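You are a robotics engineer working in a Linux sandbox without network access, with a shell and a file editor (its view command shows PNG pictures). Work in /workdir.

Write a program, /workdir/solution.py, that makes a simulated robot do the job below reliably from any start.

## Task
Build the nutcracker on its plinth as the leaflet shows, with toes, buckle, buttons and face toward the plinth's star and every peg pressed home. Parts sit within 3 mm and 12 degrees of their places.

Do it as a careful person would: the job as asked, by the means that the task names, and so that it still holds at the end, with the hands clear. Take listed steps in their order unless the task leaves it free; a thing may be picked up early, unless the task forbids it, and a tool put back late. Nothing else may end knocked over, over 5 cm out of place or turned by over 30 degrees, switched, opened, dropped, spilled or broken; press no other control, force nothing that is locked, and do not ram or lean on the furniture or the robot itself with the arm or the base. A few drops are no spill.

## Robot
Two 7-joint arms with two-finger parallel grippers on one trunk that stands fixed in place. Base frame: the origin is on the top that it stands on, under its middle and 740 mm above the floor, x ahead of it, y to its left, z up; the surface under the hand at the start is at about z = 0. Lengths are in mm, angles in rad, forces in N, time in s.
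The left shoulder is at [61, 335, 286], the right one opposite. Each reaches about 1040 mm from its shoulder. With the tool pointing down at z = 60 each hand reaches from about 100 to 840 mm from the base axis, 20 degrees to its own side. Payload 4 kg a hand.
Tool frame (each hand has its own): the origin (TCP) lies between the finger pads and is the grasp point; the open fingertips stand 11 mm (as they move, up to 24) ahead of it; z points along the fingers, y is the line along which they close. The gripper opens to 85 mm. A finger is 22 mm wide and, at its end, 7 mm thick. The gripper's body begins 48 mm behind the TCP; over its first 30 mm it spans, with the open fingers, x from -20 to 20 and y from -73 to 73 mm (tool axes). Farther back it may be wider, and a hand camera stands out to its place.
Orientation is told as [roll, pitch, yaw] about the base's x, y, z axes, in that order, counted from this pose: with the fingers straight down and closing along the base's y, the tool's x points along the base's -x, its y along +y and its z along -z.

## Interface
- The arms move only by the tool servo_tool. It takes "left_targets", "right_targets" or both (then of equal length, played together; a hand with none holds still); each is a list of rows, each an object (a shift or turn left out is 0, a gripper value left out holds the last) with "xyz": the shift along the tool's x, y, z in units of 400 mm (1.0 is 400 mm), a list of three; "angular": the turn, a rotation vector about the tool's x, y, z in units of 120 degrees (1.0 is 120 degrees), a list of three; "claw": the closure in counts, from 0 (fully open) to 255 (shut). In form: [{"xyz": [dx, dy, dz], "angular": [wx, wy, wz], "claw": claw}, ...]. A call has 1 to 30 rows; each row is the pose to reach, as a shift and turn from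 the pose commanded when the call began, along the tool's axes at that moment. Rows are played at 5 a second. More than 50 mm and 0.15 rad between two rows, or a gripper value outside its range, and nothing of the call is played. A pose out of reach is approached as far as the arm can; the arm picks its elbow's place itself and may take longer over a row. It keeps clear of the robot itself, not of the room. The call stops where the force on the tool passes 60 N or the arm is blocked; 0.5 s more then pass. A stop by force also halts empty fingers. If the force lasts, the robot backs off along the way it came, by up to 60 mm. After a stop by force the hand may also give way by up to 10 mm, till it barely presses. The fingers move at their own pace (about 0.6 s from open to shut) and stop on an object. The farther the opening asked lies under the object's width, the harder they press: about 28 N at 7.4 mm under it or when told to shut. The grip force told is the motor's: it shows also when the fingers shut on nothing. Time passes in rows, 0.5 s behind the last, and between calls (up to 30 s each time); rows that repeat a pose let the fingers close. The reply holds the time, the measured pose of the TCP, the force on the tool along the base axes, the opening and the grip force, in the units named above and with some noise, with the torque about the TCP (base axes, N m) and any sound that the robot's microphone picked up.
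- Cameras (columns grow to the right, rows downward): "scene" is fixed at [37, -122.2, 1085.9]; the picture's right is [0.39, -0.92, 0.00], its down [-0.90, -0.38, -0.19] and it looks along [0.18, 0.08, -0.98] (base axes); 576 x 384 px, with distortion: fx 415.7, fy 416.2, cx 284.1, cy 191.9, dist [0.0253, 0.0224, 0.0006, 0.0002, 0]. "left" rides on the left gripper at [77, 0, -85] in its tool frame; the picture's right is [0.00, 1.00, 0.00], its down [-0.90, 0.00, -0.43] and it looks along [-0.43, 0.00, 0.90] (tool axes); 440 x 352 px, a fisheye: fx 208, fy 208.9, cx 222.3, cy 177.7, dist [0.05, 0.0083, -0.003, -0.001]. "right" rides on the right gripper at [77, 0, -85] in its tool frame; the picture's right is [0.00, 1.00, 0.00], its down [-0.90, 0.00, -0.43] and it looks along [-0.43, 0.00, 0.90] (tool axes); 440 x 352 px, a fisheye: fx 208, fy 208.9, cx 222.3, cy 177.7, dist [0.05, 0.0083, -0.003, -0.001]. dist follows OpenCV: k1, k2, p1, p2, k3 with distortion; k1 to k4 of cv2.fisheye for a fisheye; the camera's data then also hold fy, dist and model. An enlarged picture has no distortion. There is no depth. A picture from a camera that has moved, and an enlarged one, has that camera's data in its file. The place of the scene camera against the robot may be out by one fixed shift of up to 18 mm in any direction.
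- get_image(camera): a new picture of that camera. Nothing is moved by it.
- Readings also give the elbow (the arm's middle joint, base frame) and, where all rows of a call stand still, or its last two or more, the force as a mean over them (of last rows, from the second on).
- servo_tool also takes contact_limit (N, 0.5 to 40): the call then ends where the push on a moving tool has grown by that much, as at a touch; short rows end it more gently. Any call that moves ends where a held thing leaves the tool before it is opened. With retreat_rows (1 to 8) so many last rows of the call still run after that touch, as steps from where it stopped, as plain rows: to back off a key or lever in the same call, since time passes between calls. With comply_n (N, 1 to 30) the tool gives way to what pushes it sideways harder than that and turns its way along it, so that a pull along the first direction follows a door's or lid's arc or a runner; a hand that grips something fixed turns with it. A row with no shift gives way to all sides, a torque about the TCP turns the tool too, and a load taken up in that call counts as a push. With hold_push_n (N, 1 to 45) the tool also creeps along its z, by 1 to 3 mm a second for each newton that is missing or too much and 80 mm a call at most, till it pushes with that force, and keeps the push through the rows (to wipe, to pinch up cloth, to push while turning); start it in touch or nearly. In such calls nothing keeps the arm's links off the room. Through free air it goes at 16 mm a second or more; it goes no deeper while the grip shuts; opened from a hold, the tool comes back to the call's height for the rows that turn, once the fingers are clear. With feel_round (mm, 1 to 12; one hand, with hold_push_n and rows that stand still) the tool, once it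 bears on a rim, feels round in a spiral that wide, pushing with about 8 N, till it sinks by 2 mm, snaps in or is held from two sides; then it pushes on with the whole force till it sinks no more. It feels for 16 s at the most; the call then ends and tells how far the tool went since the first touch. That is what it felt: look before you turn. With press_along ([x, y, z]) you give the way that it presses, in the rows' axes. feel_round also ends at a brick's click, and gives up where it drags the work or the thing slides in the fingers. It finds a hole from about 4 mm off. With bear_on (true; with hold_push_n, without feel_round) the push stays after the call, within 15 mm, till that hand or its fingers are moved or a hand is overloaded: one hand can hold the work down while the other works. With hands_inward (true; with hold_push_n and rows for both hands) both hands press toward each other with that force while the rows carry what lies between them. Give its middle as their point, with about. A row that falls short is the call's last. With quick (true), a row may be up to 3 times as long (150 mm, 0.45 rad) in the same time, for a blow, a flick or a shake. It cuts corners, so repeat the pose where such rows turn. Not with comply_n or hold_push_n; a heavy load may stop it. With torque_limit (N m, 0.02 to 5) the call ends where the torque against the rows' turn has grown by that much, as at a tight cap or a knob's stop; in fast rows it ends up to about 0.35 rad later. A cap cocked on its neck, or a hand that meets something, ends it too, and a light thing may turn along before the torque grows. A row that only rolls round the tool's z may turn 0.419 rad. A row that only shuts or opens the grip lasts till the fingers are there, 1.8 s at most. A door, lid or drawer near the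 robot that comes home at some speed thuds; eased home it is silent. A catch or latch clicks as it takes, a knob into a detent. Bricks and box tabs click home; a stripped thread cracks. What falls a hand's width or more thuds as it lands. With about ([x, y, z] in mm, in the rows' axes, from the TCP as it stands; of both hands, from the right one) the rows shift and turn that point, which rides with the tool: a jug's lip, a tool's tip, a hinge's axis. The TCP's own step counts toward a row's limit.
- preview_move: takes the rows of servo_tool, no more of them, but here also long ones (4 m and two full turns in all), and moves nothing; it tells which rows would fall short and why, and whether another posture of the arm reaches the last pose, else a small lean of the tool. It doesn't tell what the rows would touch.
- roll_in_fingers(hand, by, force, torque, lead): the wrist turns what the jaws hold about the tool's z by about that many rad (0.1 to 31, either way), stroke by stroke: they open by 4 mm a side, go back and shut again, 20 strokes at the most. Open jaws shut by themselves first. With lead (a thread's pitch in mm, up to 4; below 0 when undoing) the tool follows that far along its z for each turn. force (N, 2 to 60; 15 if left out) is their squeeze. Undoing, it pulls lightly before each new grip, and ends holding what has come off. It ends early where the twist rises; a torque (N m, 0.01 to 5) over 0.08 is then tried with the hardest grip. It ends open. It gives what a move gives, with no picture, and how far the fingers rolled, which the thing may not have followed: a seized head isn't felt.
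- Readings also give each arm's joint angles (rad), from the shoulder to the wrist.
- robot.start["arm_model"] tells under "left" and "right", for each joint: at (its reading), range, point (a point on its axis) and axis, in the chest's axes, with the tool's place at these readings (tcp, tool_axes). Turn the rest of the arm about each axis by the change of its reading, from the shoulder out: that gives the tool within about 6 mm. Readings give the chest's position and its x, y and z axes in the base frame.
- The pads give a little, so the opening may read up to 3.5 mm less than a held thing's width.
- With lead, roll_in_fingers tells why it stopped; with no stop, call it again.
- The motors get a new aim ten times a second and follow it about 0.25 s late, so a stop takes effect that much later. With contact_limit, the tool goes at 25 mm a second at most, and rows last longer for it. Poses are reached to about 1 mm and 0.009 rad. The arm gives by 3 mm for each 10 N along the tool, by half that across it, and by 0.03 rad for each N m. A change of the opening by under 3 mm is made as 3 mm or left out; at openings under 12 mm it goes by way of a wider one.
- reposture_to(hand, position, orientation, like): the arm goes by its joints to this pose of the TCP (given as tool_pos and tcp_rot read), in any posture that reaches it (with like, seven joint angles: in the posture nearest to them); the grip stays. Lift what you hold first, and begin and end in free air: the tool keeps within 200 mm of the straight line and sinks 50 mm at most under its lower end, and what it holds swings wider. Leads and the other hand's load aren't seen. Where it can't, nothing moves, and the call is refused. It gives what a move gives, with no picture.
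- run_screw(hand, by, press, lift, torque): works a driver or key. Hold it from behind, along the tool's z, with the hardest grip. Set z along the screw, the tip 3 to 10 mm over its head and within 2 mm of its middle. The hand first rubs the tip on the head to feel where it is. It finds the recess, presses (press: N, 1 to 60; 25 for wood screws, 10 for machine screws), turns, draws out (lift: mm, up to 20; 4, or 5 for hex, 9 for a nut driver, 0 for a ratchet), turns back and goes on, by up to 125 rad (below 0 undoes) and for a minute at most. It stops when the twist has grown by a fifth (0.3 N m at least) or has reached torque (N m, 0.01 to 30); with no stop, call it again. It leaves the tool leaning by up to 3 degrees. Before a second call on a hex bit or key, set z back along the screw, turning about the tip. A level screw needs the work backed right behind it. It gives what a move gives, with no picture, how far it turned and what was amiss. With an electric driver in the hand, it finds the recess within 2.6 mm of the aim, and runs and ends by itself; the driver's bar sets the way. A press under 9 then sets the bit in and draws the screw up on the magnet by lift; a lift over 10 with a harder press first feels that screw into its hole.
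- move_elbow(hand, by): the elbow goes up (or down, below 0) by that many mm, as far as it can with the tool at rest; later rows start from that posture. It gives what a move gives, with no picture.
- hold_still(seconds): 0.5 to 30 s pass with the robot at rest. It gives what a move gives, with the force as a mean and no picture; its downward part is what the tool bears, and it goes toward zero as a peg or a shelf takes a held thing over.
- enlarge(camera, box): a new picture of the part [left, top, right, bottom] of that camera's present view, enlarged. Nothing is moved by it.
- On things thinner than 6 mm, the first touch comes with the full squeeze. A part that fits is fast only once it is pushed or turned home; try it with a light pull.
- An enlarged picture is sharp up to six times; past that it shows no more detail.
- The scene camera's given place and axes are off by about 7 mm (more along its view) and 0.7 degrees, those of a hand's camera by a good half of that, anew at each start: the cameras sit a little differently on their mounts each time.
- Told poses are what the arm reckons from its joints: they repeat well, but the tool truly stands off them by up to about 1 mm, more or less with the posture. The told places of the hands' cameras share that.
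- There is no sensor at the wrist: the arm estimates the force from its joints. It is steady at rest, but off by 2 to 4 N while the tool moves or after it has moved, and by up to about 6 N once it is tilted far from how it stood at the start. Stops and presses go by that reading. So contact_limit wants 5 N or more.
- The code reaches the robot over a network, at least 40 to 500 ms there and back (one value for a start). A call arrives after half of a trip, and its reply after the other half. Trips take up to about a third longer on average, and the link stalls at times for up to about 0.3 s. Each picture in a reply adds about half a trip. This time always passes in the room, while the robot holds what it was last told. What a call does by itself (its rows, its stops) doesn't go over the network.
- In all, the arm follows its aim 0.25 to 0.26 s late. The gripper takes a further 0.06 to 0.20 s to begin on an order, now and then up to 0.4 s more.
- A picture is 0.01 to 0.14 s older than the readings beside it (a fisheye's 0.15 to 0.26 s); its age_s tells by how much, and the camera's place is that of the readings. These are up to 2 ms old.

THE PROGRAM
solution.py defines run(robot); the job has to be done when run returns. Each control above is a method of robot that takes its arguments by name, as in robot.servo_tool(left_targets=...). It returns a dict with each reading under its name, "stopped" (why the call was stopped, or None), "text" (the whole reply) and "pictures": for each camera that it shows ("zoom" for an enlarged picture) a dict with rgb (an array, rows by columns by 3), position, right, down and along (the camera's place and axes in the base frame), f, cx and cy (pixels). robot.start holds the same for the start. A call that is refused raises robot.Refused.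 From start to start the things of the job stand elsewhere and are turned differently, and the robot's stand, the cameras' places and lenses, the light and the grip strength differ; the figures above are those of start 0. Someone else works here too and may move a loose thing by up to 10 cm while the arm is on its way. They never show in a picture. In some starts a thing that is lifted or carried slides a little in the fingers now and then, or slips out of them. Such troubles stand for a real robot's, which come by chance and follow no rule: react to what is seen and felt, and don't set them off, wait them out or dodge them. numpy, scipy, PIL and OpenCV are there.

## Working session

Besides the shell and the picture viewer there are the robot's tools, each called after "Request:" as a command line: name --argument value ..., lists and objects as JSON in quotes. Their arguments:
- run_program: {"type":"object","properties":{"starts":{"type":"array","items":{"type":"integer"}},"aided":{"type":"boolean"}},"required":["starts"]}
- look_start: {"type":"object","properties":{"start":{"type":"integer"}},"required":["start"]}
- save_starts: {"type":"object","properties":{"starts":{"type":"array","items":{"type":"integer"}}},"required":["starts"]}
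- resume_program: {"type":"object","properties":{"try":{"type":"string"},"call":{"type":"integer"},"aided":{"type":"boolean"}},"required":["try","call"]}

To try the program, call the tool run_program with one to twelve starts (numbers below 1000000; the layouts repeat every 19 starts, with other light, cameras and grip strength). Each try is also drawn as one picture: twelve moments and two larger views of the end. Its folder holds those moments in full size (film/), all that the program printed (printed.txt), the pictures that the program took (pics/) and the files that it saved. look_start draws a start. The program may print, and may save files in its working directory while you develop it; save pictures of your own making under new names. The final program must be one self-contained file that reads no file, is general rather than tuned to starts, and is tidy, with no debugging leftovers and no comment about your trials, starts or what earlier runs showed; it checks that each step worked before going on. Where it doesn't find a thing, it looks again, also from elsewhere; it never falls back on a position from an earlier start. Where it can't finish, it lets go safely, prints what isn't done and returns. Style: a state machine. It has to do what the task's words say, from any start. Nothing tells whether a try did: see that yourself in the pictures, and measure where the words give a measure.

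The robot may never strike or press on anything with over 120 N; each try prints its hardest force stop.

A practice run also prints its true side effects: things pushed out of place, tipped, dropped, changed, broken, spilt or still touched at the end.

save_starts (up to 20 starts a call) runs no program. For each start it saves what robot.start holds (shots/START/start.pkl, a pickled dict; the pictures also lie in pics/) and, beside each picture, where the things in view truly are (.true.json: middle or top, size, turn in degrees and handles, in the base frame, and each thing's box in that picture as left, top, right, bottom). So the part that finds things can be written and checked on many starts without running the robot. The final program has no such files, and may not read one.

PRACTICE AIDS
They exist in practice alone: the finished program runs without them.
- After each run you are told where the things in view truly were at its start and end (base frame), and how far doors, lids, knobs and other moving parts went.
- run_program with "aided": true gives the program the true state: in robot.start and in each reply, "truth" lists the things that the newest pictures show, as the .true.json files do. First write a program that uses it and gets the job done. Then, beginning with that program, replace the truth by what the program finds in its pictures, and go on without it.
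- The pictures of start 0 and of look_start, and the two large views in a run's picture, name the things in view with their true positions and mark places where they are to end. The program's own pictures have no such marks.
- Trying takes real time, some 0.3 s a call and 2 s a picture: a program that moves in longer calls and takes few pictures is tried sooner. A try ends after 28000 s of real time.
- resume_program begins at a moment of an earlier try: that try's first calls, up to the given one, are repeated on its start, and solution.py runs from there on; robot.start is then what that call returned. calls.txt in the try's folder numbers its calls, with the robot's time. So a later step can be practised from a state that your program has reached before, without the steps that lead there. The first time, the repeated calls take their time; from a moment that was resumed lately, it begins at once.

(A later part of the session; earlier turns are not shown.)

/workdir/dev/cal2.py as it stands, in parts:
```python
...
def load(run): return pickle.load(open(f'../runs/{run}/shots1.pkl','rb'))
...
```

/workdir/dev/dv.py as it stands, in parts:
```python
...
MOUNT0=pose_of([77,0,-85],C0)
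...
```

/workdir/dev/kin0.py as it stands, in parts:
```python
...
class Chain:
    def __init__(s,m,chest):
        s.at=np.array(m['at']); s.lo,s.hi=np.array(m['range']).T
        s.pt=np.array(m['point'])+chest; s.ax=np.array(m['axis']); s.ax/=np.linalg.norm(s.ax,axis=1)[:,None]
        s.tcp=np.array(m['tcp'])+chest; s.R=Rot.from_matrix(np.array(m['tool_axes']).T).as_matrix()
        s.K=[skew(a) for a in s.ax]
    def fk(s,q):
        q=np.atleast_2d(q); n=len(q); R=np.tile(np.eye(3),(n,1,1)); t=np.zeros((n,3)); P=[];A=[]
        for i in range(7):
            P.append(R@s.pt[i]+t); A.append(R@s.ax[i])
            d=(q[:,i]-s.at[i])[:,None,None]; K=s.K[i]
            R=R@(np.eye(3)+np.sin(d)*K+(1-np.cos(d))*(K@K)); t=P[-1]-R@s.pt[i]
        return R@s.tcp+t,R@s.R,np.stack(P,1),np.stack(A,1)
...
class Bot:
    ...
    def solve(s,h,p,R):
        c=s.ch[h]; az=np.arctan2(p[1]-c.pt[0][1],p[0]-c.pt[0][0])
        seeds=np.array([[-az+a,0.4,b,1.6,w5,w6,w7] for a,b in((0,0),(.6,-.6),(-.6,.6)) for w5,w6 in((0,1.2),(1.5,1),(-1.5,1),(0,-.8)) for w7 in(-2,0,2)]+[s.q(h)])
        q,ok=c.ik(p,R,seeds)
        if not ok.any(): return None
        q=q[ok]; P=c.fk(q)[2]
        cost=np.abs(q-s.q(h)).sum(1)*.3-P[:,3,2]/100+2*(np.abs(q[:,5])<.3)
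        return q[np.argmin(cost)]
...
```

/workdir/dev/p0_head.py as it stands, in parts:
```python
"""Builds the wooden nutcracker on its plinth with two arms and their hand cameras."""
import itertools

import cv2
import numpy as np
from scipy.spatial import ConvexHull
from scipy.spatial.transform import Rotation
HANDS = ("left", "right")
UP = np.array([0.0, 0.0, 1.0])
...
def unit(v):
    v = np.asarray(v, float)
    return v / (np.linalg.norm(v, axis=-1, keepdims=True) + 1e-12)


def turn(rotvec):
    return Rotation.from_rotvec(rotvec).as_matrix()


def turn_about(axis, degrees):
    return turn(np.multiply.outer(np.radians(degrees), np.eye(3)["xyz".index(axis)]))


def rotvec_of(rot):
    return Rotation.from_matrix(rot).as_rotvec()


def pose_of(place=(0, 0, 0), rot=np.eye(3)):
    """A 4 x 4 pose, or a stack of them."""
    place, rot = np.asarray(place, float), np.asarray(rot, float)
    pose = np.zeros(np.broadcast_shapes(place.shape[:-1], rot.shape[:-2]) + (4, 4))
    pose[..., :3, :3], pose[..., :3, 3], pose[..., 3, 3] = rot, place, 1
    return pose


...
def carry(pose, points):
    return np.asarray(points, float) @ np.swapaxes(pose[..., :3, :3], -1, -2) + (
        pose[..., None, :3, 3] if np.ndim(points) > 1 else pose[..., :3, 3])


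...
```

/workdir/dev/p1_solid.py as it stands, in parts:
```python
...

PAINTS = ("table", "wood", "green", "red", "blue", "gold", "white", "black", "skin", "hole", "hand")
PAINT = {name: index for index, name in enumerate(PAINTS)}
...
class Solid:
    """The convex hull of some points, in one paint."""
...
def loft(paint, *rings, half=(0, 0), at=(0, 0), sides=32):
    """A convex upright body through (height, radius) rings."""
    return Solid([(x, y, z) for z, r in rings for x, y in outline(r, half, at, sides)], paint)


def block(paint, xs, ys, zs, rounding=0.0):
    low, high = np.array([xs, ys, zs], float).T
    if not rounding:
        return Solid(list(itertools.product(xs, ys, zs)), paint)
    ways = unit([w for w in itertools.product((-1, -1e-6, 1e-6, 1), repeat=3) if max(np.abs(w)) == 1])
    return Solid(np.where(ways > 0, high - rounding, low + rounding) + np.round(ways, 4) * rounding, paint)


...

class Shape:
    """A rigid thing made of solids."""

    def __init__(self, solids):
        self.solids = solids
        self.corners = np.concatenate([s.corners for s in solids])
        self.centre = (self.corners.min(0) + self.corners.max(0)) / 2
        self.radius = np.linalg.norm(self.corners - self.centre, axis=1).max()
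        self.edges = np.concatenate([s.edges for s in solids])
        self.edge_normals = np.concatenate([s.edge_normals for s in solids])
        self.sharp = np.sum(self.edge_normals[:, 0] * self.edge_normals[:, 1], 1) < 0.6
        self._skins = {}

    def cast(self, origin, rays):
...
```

View /workdir/v/a.png

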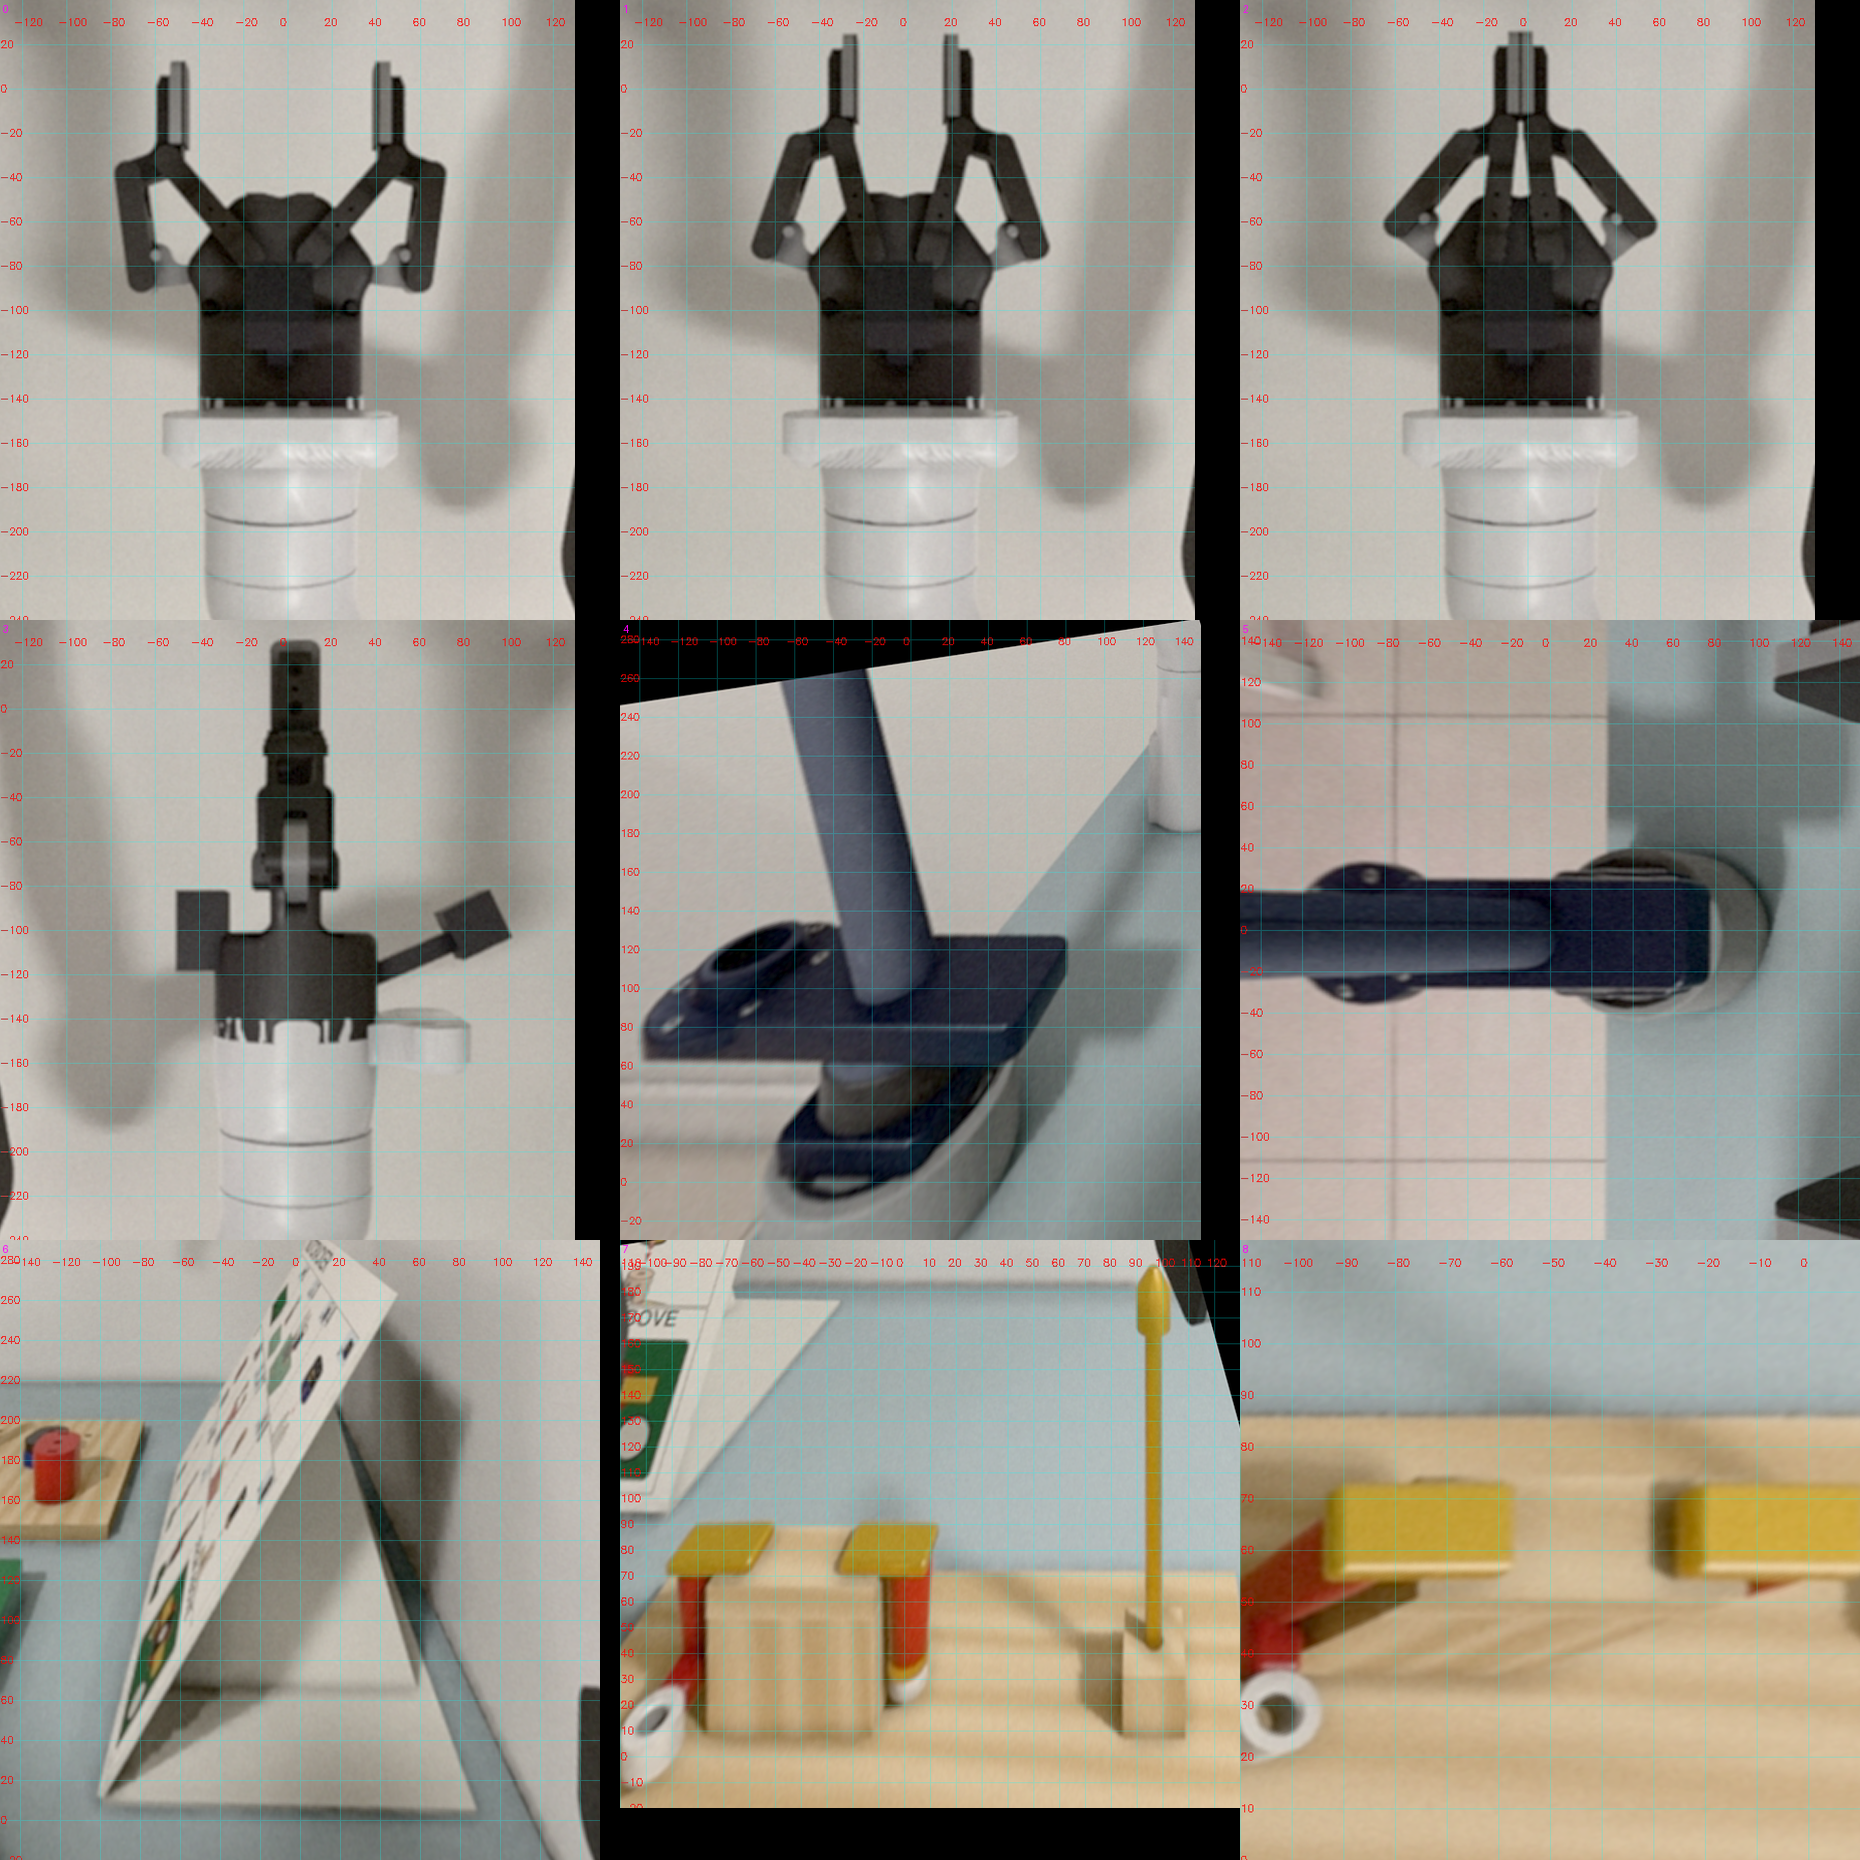

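```bash
cd /workdir; grep -m2 STOP runs/008_start15/printed.txt; grep -h STOP runs/00*/printed.txt | cut -c1-600 | sort | uniq -c | sort -rn | head -8; head -12 runs/008_start15/calls.txt | cut -c1-200
python3 - <<'EOF'
import pickle,numpy as np
exec(open('dev/kin0.py').read())
for s in (0,7):
  d=pickle.load(open(f'shots/{s}/start.pkl','rb'))
  for h in('left','right'):
    c=Chain(d['arm_model'][h],np.array(d['chest position']))
    p,R,P,A=c.fk(np.zeros(7)); print(h,np.round(p,1),np.round(R,3).tolist()); print(np.round(P[0],1).tolist()); print(np.round(A[0],3).tolist())
for s in range(19):
  d=pickle.load(open(f'shots/{s}/start.pkl','rb')); print(s,d['left_tool_pos'],d['right_tool_pos'],d['left_tcp_rot'],d['chest position'],d['arm_model']['left']['point'][0],d['pictures']['left']['f'],d['pictures']['left']['rgb'].shape,d['pictures']['right']['rgb'].shape)
EOF
```

```text
STOP stopped in row 6 (left hand): the force on the tool changed by as much as was asked; the commanded pose now lies on the row's line, as far along as the tool got
STOP stopped in row 6 (left hand): the force on the tool changed by as much as was asked; the commanded pose now lies on the row's line, as far along as the tool got
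      8 STOP stopped in row 6 (left hand): the force on the tool changed by as much as was asked; the commanded pose now lies on the row's line, as far along as the tool got
      2 STOP stopped in row 5 (left hand): the force on the tool changed by as much as was asked; the commanded pose now lies on the row's line, as far along as the tool got
      1 STOP stopped in row 5 (right hand): the force on the tool changed by as much as was asked; the commanded pose now lies on the row's line, as far along as the tool got
1 4.0 s reposture_to
2 8.3 s servo_tool
3 16.7 s reposture_to
4 18.4 s servo_tool
5 20.4 s servo_tool
6 22.4 s servo_tool
7 23.9 s servo_tool
8 26.7 s servo_tool
9 28.4 s servo_tool
10 29.6 s hold_still
11 29.9 s enlarge
12 30.1 s enlarge
left [[  60.   328.7 1330.5]] [[[-1.0, 0.0, -0.0], [-0.0, -1.0, 0.0], [-0.0, 0.0, 1.0]]]
[[60.1, 330.1, 157.5], [60.1, 335.4, 285.8], [60.1, 341.9, 496.2], [60.1, 335.5, 706.6], [60.2, 329.1, 915.1], [60.2, 329.0, 1021.0], [60.1, 328.8, 1188.5]]
[[0.0, 0.0, -1.0], [0.0, 1.0, 0.0], [0.0, 0.0, 1.0], [-0.0, 1.0, -0.0], [0.0, 0.0, 1.0], [-0.0, 1.0, -0.0], [-0.0, 0.0, 1.0]]
right [[  60.2 -328.4 1330.4]] [[[-1.0, -0.0, -0.0], [0.0, -1.0, 0.0], [-0.0, 0.0, 1.0]]]
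[[60.1, -329.9, 157.5], [60.1, -335.2, 285.8], [60.1, -341.6, 496.2], [60.2, -335.2, 706.6], [60.2, -328.8, 915.0], [60.2, -328.7, 1020.9], [60.2, -328.5, 1188.3]]
[[0.0, 0.0, 1.0], [0.0, 1.0, 0.0], [0.0, -0.0, -1.0], [-0.0, 1.0, -0.0], [0.0, -0.0, -1.0], [0.0, 1.0, 0.0], [0.0, -0.0, -1.0]]
left [[  59.8  328.9 1330.4]] [[[-1.0, 0.0, 0.0], [-0.0, -1.0, 0.0], [0.0, 0.0, 1.0]]]
[[59.9, 330.2, 157.4], [59.9, 335.6, 285.7], [59.9, 342.0, 496.1], [59.9, 335.6, 706.5], [59.9, 329.2, 915.0], [59.9, 329.0, 1020.9], [59.8, 328.9, 1188.4]]
[[0.0, 0.0, -1.0], [-0.0, 1.0, 0.0], [0.0, -0.0, 1.0], [0.0, 1.0, 0.0], [0.0, 0.0, 1.0], [-0.0, 1.0, -0.0], [0.0, 0.0, 1.0]]
right [[  59.9 -328.4 1330.4]] [[[-1.0, 0.0, 0.0], [-0.0, -1.0, 0.0], [0.0, 0.0, 1.0]]]
[[59.9, -329.8, 157.4], [59.9, -335.2, 285.7], [59.9, -341.6, 496.1], [59.9, -335.2, 706.5], [59.9, -328.8, 914.9], [59.9, -328.6, 1020.9], [59.9, -328.4, 1188.4]]
[[0.0, 0.0, 1.0], [-0.0, 1.0, 0.0], [0.0, -0.0, -1.0], [-0.0, 1.0, -0.0], [-0.0, -0.0, -1.0], [-0.0, 1.0, -0.0], [-0.0, -0.0, -1.0]]
0 [446.5, 112.2, 286.9] [359.3, -286.5, 346.9] [0.0, -0.002, 0.0] [0.1, 0.1, 285.8] [60.0, 330.0, -128.3] 208.0 (352, 440, 3) (352, 440, 3)
1 [452.7, 83.4, 285.7] [479.8, -255.8, 281.8] [0.0, 0.0, 0.002] [-0.0, 0.1, 285.6] [60.0, 330.0, -128.3] 208.0 (352, 440, 3) (352, 440, 3)
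2 [529.8, 391.6, 303.1] [442.0, -126.7, 311.4] [0.001, 0.002, 0.0] [0.2, 0.3, 285.9] [60.0, 330.0, -128.3] 208.0 (352, 440, 3) (352, 440, 3)
3 [453.1, 77.6, 348.5] [477.4, -337.1, 273.7] [0.0, 0.0, 0.0] [-0.1, -0.1, 285.7] [60.0, 330.0, -128.3] 208.0 (352, 440, 3) (352, 440, 3)
4 [488.6, 237.7, 251.8] [440.0, -133.2, 331.9] [0.0, 0.0, 0.0] [0.0, -0.1, 285.7] [60.0, 330.0, -128.3] 208.0 (352, 440, 3) (352, 440, 3)
5 [457.9, 292.3, 322.4] [453.0, -77.0, 330.1] [0.0, 0.0, 0.0] [0.0, 0.0, 285.6] [60.0, 330.0, -128.3] 208.0 (352, 440, 3) (352, 440, 3)
6 [542.6, 35.6, 289.5] [431.8, -449.0, 245.8] [0.0, -0.002, 0.002] [-0.0, 0.0, 285.7] [60.0, 330.0, -128.3] 208.0 (352, 440, 3) (352, 440, 3)
7 [542.9, -15.6, 295.5] [423.3, -393.4, 279.1] [0.0, 0.0, 0.0] [-0.1, 0.2, 285.7] [60.0, 330.0, -128.3] 208.0 (352, 440, 3) (352, 440, 3)
8 [536.7, 87.0, 278.0] [468.7, -435.2, 317.6] [0.0, -0.002, 0.0] [-0.0, 0.0, 285.7] [60.0, 330.0, -128.3] 208.0 (352, 440, 3) (352, 440, 3)
9 [426.5, 172.1, 266.3] [420.9, -187.3, 330.6] [0.0, 0.0, 0.0] [0.1, -0.1, 286.1] [60.0, 330.0, -128.3] 208.0 (352, 440, 3) (352, 440, 3)
10 [439.9, 135.0, 348.8] [458.0, -293.2, 261.4] [0.0, 0.0, 0.002] [0.0, 0.1, 285.6] [60.0, 330.0, -128.3] 208.0 (352, 440, 3) (352, 440, 3)
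11 [367.3, 84.2, 333.1] [459.9, -289.4, 323.9] [0.002, 0.0, 0.002] [0.1, 0.2, 285.8] [60.0, 330.0, -128.3] 208.0 (352, 440, 3) (352, 440, 3)
12 [427.8, 168.9, 293.4] [474.8, -264.4, 342.3] [0.0, 0.0, 0.0] [-0.1, -0.1, 285.8] [60.0, 330.0, -128.3] 208.0 (352, 440, 3) (352, 440, 3)
13 [456.4, 56.4, 263.7] [425.3, -338.2, 315.8] [0.0, 0.0, 0.002] [-0.1, -0.2, 285.9] [60.0, 330.0, -128.3] 208.0 (352, 440, 3) (352, 440, 3)
14 [432.4, 157.7, 340.2] [456.8, -294.7, 353.9] [0.0, 0.0, 0.002] [-0.1, 0.0, 285.7] [60.0, 330.0, -128.3] 208.0 (352, 440, 3) (352, 440, 3)
15 [445.8, 110.5, 276.7] [473.2, -267.9, 252.8] [0.002, 0.002, 0.0] [0.0, -0.0, 285.7] [60.0, 330.0, -128.3] 208.0 (352, 440, 3) (352, 440, 3)
16 [464.7, 280.9, 350.3] [445.1, -117.6, 337.5] [0.002, 0.0, 0.0] [0.0, 0.1, 285.9] [60.0, 330.0, -128.3] 208.0 (352, 440, 3) (352, 440, 3)
17 [535.8, 88.4, 278.0] [435.3, -325.7, 334.8] [0.0, 0.0, 0.0] [-0.1, -0.0, 285.7] [60.0, 330.0, -128.3] 208.0 (352, 440, 3) (352, 440, 3)
18 [417.5, 192.4, 306.9] [419.6, -187.8, 320.9] [0.0, 0.0, 0.002] [0.1, 0.0, 285.7] [60.0, 330.0, -128.3] 208.0 (352, 440, 3) (352, 440, 3)
```

```bash
cd /workdir/dev; python3 - <<'EOF'
s=open('p1_solid.py').read()
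s=s.replace('''class Shape:
    """A rigid thing made of solids."""

    def __init__(self, solids):
        self.solids = solids
''','''def bulk(xs, ys, zs, rounding=0.0):
    """A box with rounded upright edges, as far as keeping clear of a thing goes."""
    spans = np.array([xs, ys, zs], float)
    return spans.mean(1), np.ptp(spans, axis=1) / 2, rounding


def barrel(radius, zs, at=(0, 0)):
    return bulk((at[0] - radius, at[0] + radius), (at[1] - radius, at[1] + radius), zs, radius)


class Shape:
    """A rigid thing: solids for how it looks, bulks for the room that it takes."""

    def __init__(self, solids, bulks=None):
        self.solids = solids
        self.bulks = bulks or [bulk(*np.transpose([s.corners.min(0), s.corners.max(0)])) for s in solids]
''')
s=s.replace('"hole", "hand")','"hole", "hand", "paper")')
open('p1_solid.py','w').write(s)
s=open('p0_head.py').read()
s=s.replace('import itertools\n','import functools\nimport itertools\n').replace('from scipy.spatial import ConvexHull','from scipy.sparse.csgraph import dijkstra\nfrom scipy.spatial import ConvexHull')
s=s.replace('''def turn(rotvec):
    return Rotation.from_rotvec(rotvec).as_matrix()
''','''def turn(rotvec):
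    return Rotation.from_rotvec(np.reshape(rotvec, (-1, 3))).as_matrix().reshape(np.shape(rotvec) + (3,))
''').replace('''    return Rotation.from_matrix(rot).as_rotvec()
''','''    return Rotation.from_matrix(rot.reshape(-1, 3, 3)).as_rotvec().reshape(rot.shape[:-1])
''')
open('p0_head.py','w').write(s)
EOF
cat > p3_robot.py <<'EOF'


# ---------------------------------------------------------------- the robot's geometry

FINGERS_DOWN = np.diag([-1.0, 1.0, -1.0])
CAMERA_MOUNT = pose_of([77, 0, -85], turn_about("y", -25.5) @ turn_about("z", 90))
FAR = 60.0      # gaps wider than this are not told apart


def fingertip(width):
    """How far the fingertips stand ahead of the TCP at this opening."""
    return np.sqrt(57.5 ** 2 - (width / 2 - 5.5) ** 2) - 33


@functools.lru_cache(None)
def hand_balls(width):
    """Balls (x, y, z, radius) in the tool's frame that fill the hand, with room to spare behind the pads."""
    pad, tip = width / 2, fingertip(width)
    knuckle = np.array([0, np.interp(width, (0, 40, 85), (54, 59, 63)), np.interp(width, (0, 85), (-62, -86)), 14])
    joint = np.array([0, pad + 22, tip - 51, 14])
    side = [(x, pad + 3.5, tip - z, 3.5) for x in (-7.5, 0, 7.5) for z in (3.5, 10, 17, 25, 34)]
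    side += [(x, pad + 6.5, tip - z, 6.5) for x in (-4, 4) for z in (13, 24, 35)]
    side += [joint, (joint + knuckle) / 2, knuckle, (0, 16, -68, 24), (0, 24, -86, 24)]
    side += [(x, pad + 7, tip - 49, 10) for x in (-8, 8)] + [(x, pad / 2 + 10, tip / 2 - 64, 12) for x in (-10, 10)]
    side += [(62, 28, -152, 28)]
    middle = [(0, 0, -122, 47), (0, 0, -160, 46), (0, 0, -205, 47), (0, 0, -255, 50), (0, 0, -308, 55),
              (81, 0, -98, 25), (54, 0, -110, 16), (-41, 0, -97, 27)]
    return np.concatenate([side, np.multiply(side, (1, -1, 1, 1)), middle])


@functools.lru_cache(None)
def hand_shape(width):
    pad, tip = width / 2, fingertip(width)
    solids = [loft("hand", (-100, 39), (-310, 42), sides=12), block("hand", (-20, 20), (-43, 43), (-102, -47)),
              block("hand", (36, 101), (-16, 16), (-124, -87)), block("hand", (-54, -27), (-16, 16), (-119, -81)),
              block("hand", (38, 81), (-50, 50), (-166, -137))]
    for side in (-1, 1):
        solids += [block("hand", (-11, 11), side * np.array([pad, pad + 7]), (tip - 38, tip)),
                   block("hand", (-9, 9), side * np.array([pad + 7, pad + 13]), (tip - 44, tip - 6)),
                   Solid([(x * wide, side * y, z) for x in (-1, 1) for wide, y, z in (
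                       (14, pad, tip - 38), (14, pad + 31, tip - 44), (20, 70, -62), (20, 68, -91), (20, 8, -85))],
                       "hand")]
    return Shape(solids)


@functools.lru_cache(None)
def limb_shape(length):
    return Shape([loft("hand", (-45, 50), (length + 45, 50), sides=12)], [barrel(50, (-45, length + 45))])


def frame_along(way):
    """Some rotation whose z axis points that way."""
    way = unit(way)
    across = unit(np.cross(way, [0.31, 0.95, 0.02]))
    return np.stack([across, np.cross(way, across), way], -1)


def clearance(bodies, centres, radii):
    """The least gap between the bodies and each set of balls (sets by balls by 3)."""
    flat = centres.reshape(-1, 3)
    sizes = np.broadcast_to(radii, centres.shape[:-1]).ravel()
    gaps, squares = np.full(len(flat), FAR), np.sum(flat ** 2, 1)
    for body in bodies:
        middle = body.centre
        near = np.nonzero(squares - 2 * flat @ middle + middle @ middle < (body.shape.radius + FAR + sizes) ** 2)[0]
        if not len(near):
            continue
        local, gap = body.pose[:3, :3].T @ (flat[near] - body.pose[:3, 3]).T, np.inf
        for centre, half, rounding in body.shape.bulks:
            x, y, z = np.abs(local - centre[:, None]) - (half - (rounding, rounding, 0))[:, None]
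            side = np.sqrt(np.maximum(x, 0) ** 2 + np.maximum(y, 0) ** 2) + np.minimum(np.maximum(x, y), 0) - rounding
            gap = np.minimum(gap, np.sqrt(np.maximum(side, 0) ** 2 + np.maximum(z, 0) ** 2)
                             + np.minimum(np.maximum(side, z), 0))
        gaps[near] = np.minimum(gaps[near], gap - sizes[near])
    return gaps.reshape(centres.shape[:-1]).min(-1)


class Chain:
    """The seven joints of one arm: rolls and bends by turns."""

    def __init__(self, model, chest):
        self.reference = np.array(model["at"])
        self.low, self.high = np.transpose(model["range"])
        self.points, self.axes = np.add(model["point"], chest), unit(model["axis"])
        self.tool = pose_of(np.add(model["tcp"], chest), turn(rotvec_of(np.transpose(model["tool_axes"]))))
        self.stretched, points, axes = self.forward(np.zeros(7))
        self.signs = np.round(axes[:, 1] + axes[:, 2])
        self.shoulder = np.append(points[0, :2], points[1, 2])
        self.lengths = np.diff([points[1, 2], points[3, 2], points[5, 2], self.stretched[2, 3]])

    def forward(self, joints):
        """The tool's pose, and a point on each joint's axis and its direction."""
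        rot, shift, points, axes = np.eye(3), np.zeros(joints.shape[:-1] + (3,)), [], []
        for point, axis, angle in zip(self.points, self.axes, np.moveaxis(joints - self.reference, -1, 0)):
            points.append(rot @ point + shift)
            axes.append(rot @ axis + 0 * shift)
            cross, angle = np.cross(np.eye(3), axis), angle[..., None, None]
            rot = rot @ (np.eye(3) + np.sin(angle) * cross + (1 - np.cos(angle)) * (cross @ cross))
            shift = points[-1] - rot @ point
        return pose_of(shift, rot) @ self.tool, np.stack(points, -2), np.stack(axes, -2)

    def refine(self, poses, joints, rounds=6):
        """Postures near these that reach the poses, and whether they do."""
        for _ in range(rounds):
            tool, points, axes = self.forward(joints)
            miss = np.concatenate([(poses[..., :3, 3] - tool[..., :3, 3]) / 300,
                                   rotvec_of(poses[..., :3, :3] @ np.swapaxes(tool[..., :3, :3], -1, -2))], -1)
            slopes = np.concatenate([np.cross(axes, tool[..., None, :3, 3] - points) / 300, axes], -1)
            normal = np.swapaxes(slopes, -1, -2) @ slopes + 1e-3 * np.eye(6)
            step = (slopes @ np.linalg.solve(normal, miss[..., None]))[..., 0]
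            joints = joints + step / np.maximum(1, 2 * np.abs(step).max(-1, keepdims=True))
        return joints, (np.linalg.norm(miss, axis=-1) < 4e-3) & (self.leeway(joints).min(-1) > 0.05)

    def leeway(self, joints):
        return np.minimum(joints - self.low, self.high - joints)

    def sketch(self, poses, swivels):
        """Rough postures for each pose: for each swivel of the elbow, the wrist bent either way."""
        upper, fore, hand = self.lengths
        poses = poses[:, None]
        span = poses[..., :3, 3] - hand * poses[..., :3, 2] - self.shoulder
        far, way = np.linalg.norm(span, axis=-1, keepdims=True), unit(span)
        out = np.clip((far ** 2 + upper ** 2 - fore ** 2) / (2 * far * upper), -1, 1)
        aside = unit(np.cross(UP, way))
        swivels = np.radians(swivels)[:, None]
        arm = way * out + (np.cross(way, aside) * np.cos(swivels) + aside * np.sin(swivels)) * np.sqrt(1 - out ** 2)
        forearm = unit(span - upper * arm)
        facing = np.where(np.sum(arm[..., :2] * forearm[..., :2], -1) * arm[..., 2]
                          >= np.sum(arm[..., :2] ** 2, -1) * forearm[..., 2], 1, -1)
        angles = [np.arctan2(facing * arm[..., 1], facing * arm[..., 0]), facing * np.arccos(arm[..., 2])]
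        rot = turn_about("z", np.degrees(angles[0])) @ turn_about("y", np.degrees(angles[1]))
        local = np.einsum("...ij,...i->...j", rot, forearm)
        angles += [np.arctan2(local[..., 1], local[..., 0]), np.arccos(np.clip(local[..., 2], -1, 1))]
        rot = rot @ turn_about("z", np.degrees(angles[2])) @ turn_about("y", np.degrees(angles[3]))
        rest = np.swapaxes(rot, -1, -2) @ poses[..., :3, :3] @ self.stretched[:3, :3].T
        return self.signs * np.concatenate([np.stack(angles + [
            np.arctan2(bend * rest[..., 1, 2], bend * rest[..., 0, 2]), bend * np.arccos(np.clip(rest[..., 2, 2], -1, 1)),
            np.arctan2(bend * rest[..., 2, 1], -bend * rest[..., 2, 0])], -1) for bend in (1, -1)], 1)

    def strain(self, joints):
        """How awkward postures are: near a joint's end, or with a straight wrist or elbow."""
        return (np.sum(np.maximum(0.45 - self.leeway(joints), 0) ** 2, -1) * 12
                + np.sum(np.maximum(0.6 - np.abs(joints[..., [3, 5]]), 0) ** 2, -1) * 14)

    def limb_gaps(self, bodies, joints):
        """The least gap of the upper arm and forearm to the bodies and to the arm's own hand."""
        tool, points, _ = self.forward(joints)
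        shoulder, elbow, wrist = (points[:, None, k] for k in (1, 3, 5))
        balls = np.concatenate([shoulder + (elbow - shoulder) * np.linspace(0.4, 1, 5)[:, None],
                                elbow + (wrist - elbow) * np.linspace(0.2, 0.8, 4)[:, None]], 1)
        hand = hand_balls(85)[hand_balls(85)[:, 3] > 13]
        away, way = carry(tool, hand[:, :3]) - shoulder, unit(elbow - shoulder)
        away -= way * np.clip(np.sum(away * way, -1, keepdims=True), 0, self.lengths[0])
        return np.minimum(clearance(bodies, balls, 58), (np.linalg.norm(away, axis=-1) - hand[:, 3] - 55).min(1))
EOF
cat > t.py <<'EOF'
exec(open('dv.py').read()); exec(open('p3_robot.py').read())
print(np.round(CAMERA_MOUNT-MOUNT0,3))
d=pickle.load(open('../shots/0/start.pkl','rb'))
rng=np.random.default_rng(0)
for h in HANDS:
    c=Chain(d['arm_model'][h],d['chest position']); print(c.signs,c.lengths,c.shoulder)
    n=1000
    P=pose_of(rng.uniform([100,-400,0],[600,400,300],(n,3)),turn(rng.normal(0,.4,(n,3)))@turn_about('z',rng.uniform(0,360,n))@FINGERS_DOWN)
    t=time.time(); q=c.sketch(P,[0,30,-30]); print(q.shape,np.percentile(np.linalg.norm(c.forward(q)[0][...,:3,3]-P[:,None,:3,3],axis=-1),[50,90]),time.time()-t)
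    q,ok=c.refine(P[:,None],q,4); print(ok.mean(0),ok.any(1).mean(),time.time()-t)
    g=c.limb_gaps([],q[ok]); print(np.percentile(g,[0,5,50]),time.time()-t)
EOF
python3 t.py
```

```text
[[ 0.  0. -0.  0.]
 [ 0.  0.  0.  0.]
 [ 0. -0. -0.  0.]
 [ 0.  0.  0.  0.]]
[-1.  1.  1.  1.  1.  1.  1.] [420.84923775 314.31525423 309.50017316] [ 60.1 330.1 285.8]
(1000, 6, 7) [ 8.23165592 61.31662455] 0.011864662170410156
[0.684 0.676 0.677 0.523 0.619 0.582] 0.725 0.10721349716186523
[-66.30450864  60.          60.        ] 0.1199181079864502
[ 1.  1. -1.  1. -1.  1. -1.] [420.76555361 314.341264   309.50002941] [  60.1 -329.9  285.8]
(1000, 6, 7) [ 8.47383624 77.26631408] 0.010312080383300781
[0.689 0.667 0.682 0.555 0.595 0.623] 0.726 0.11231851577758789
[-66.48327555  60.          60.        ] 0.12386012077331543
```

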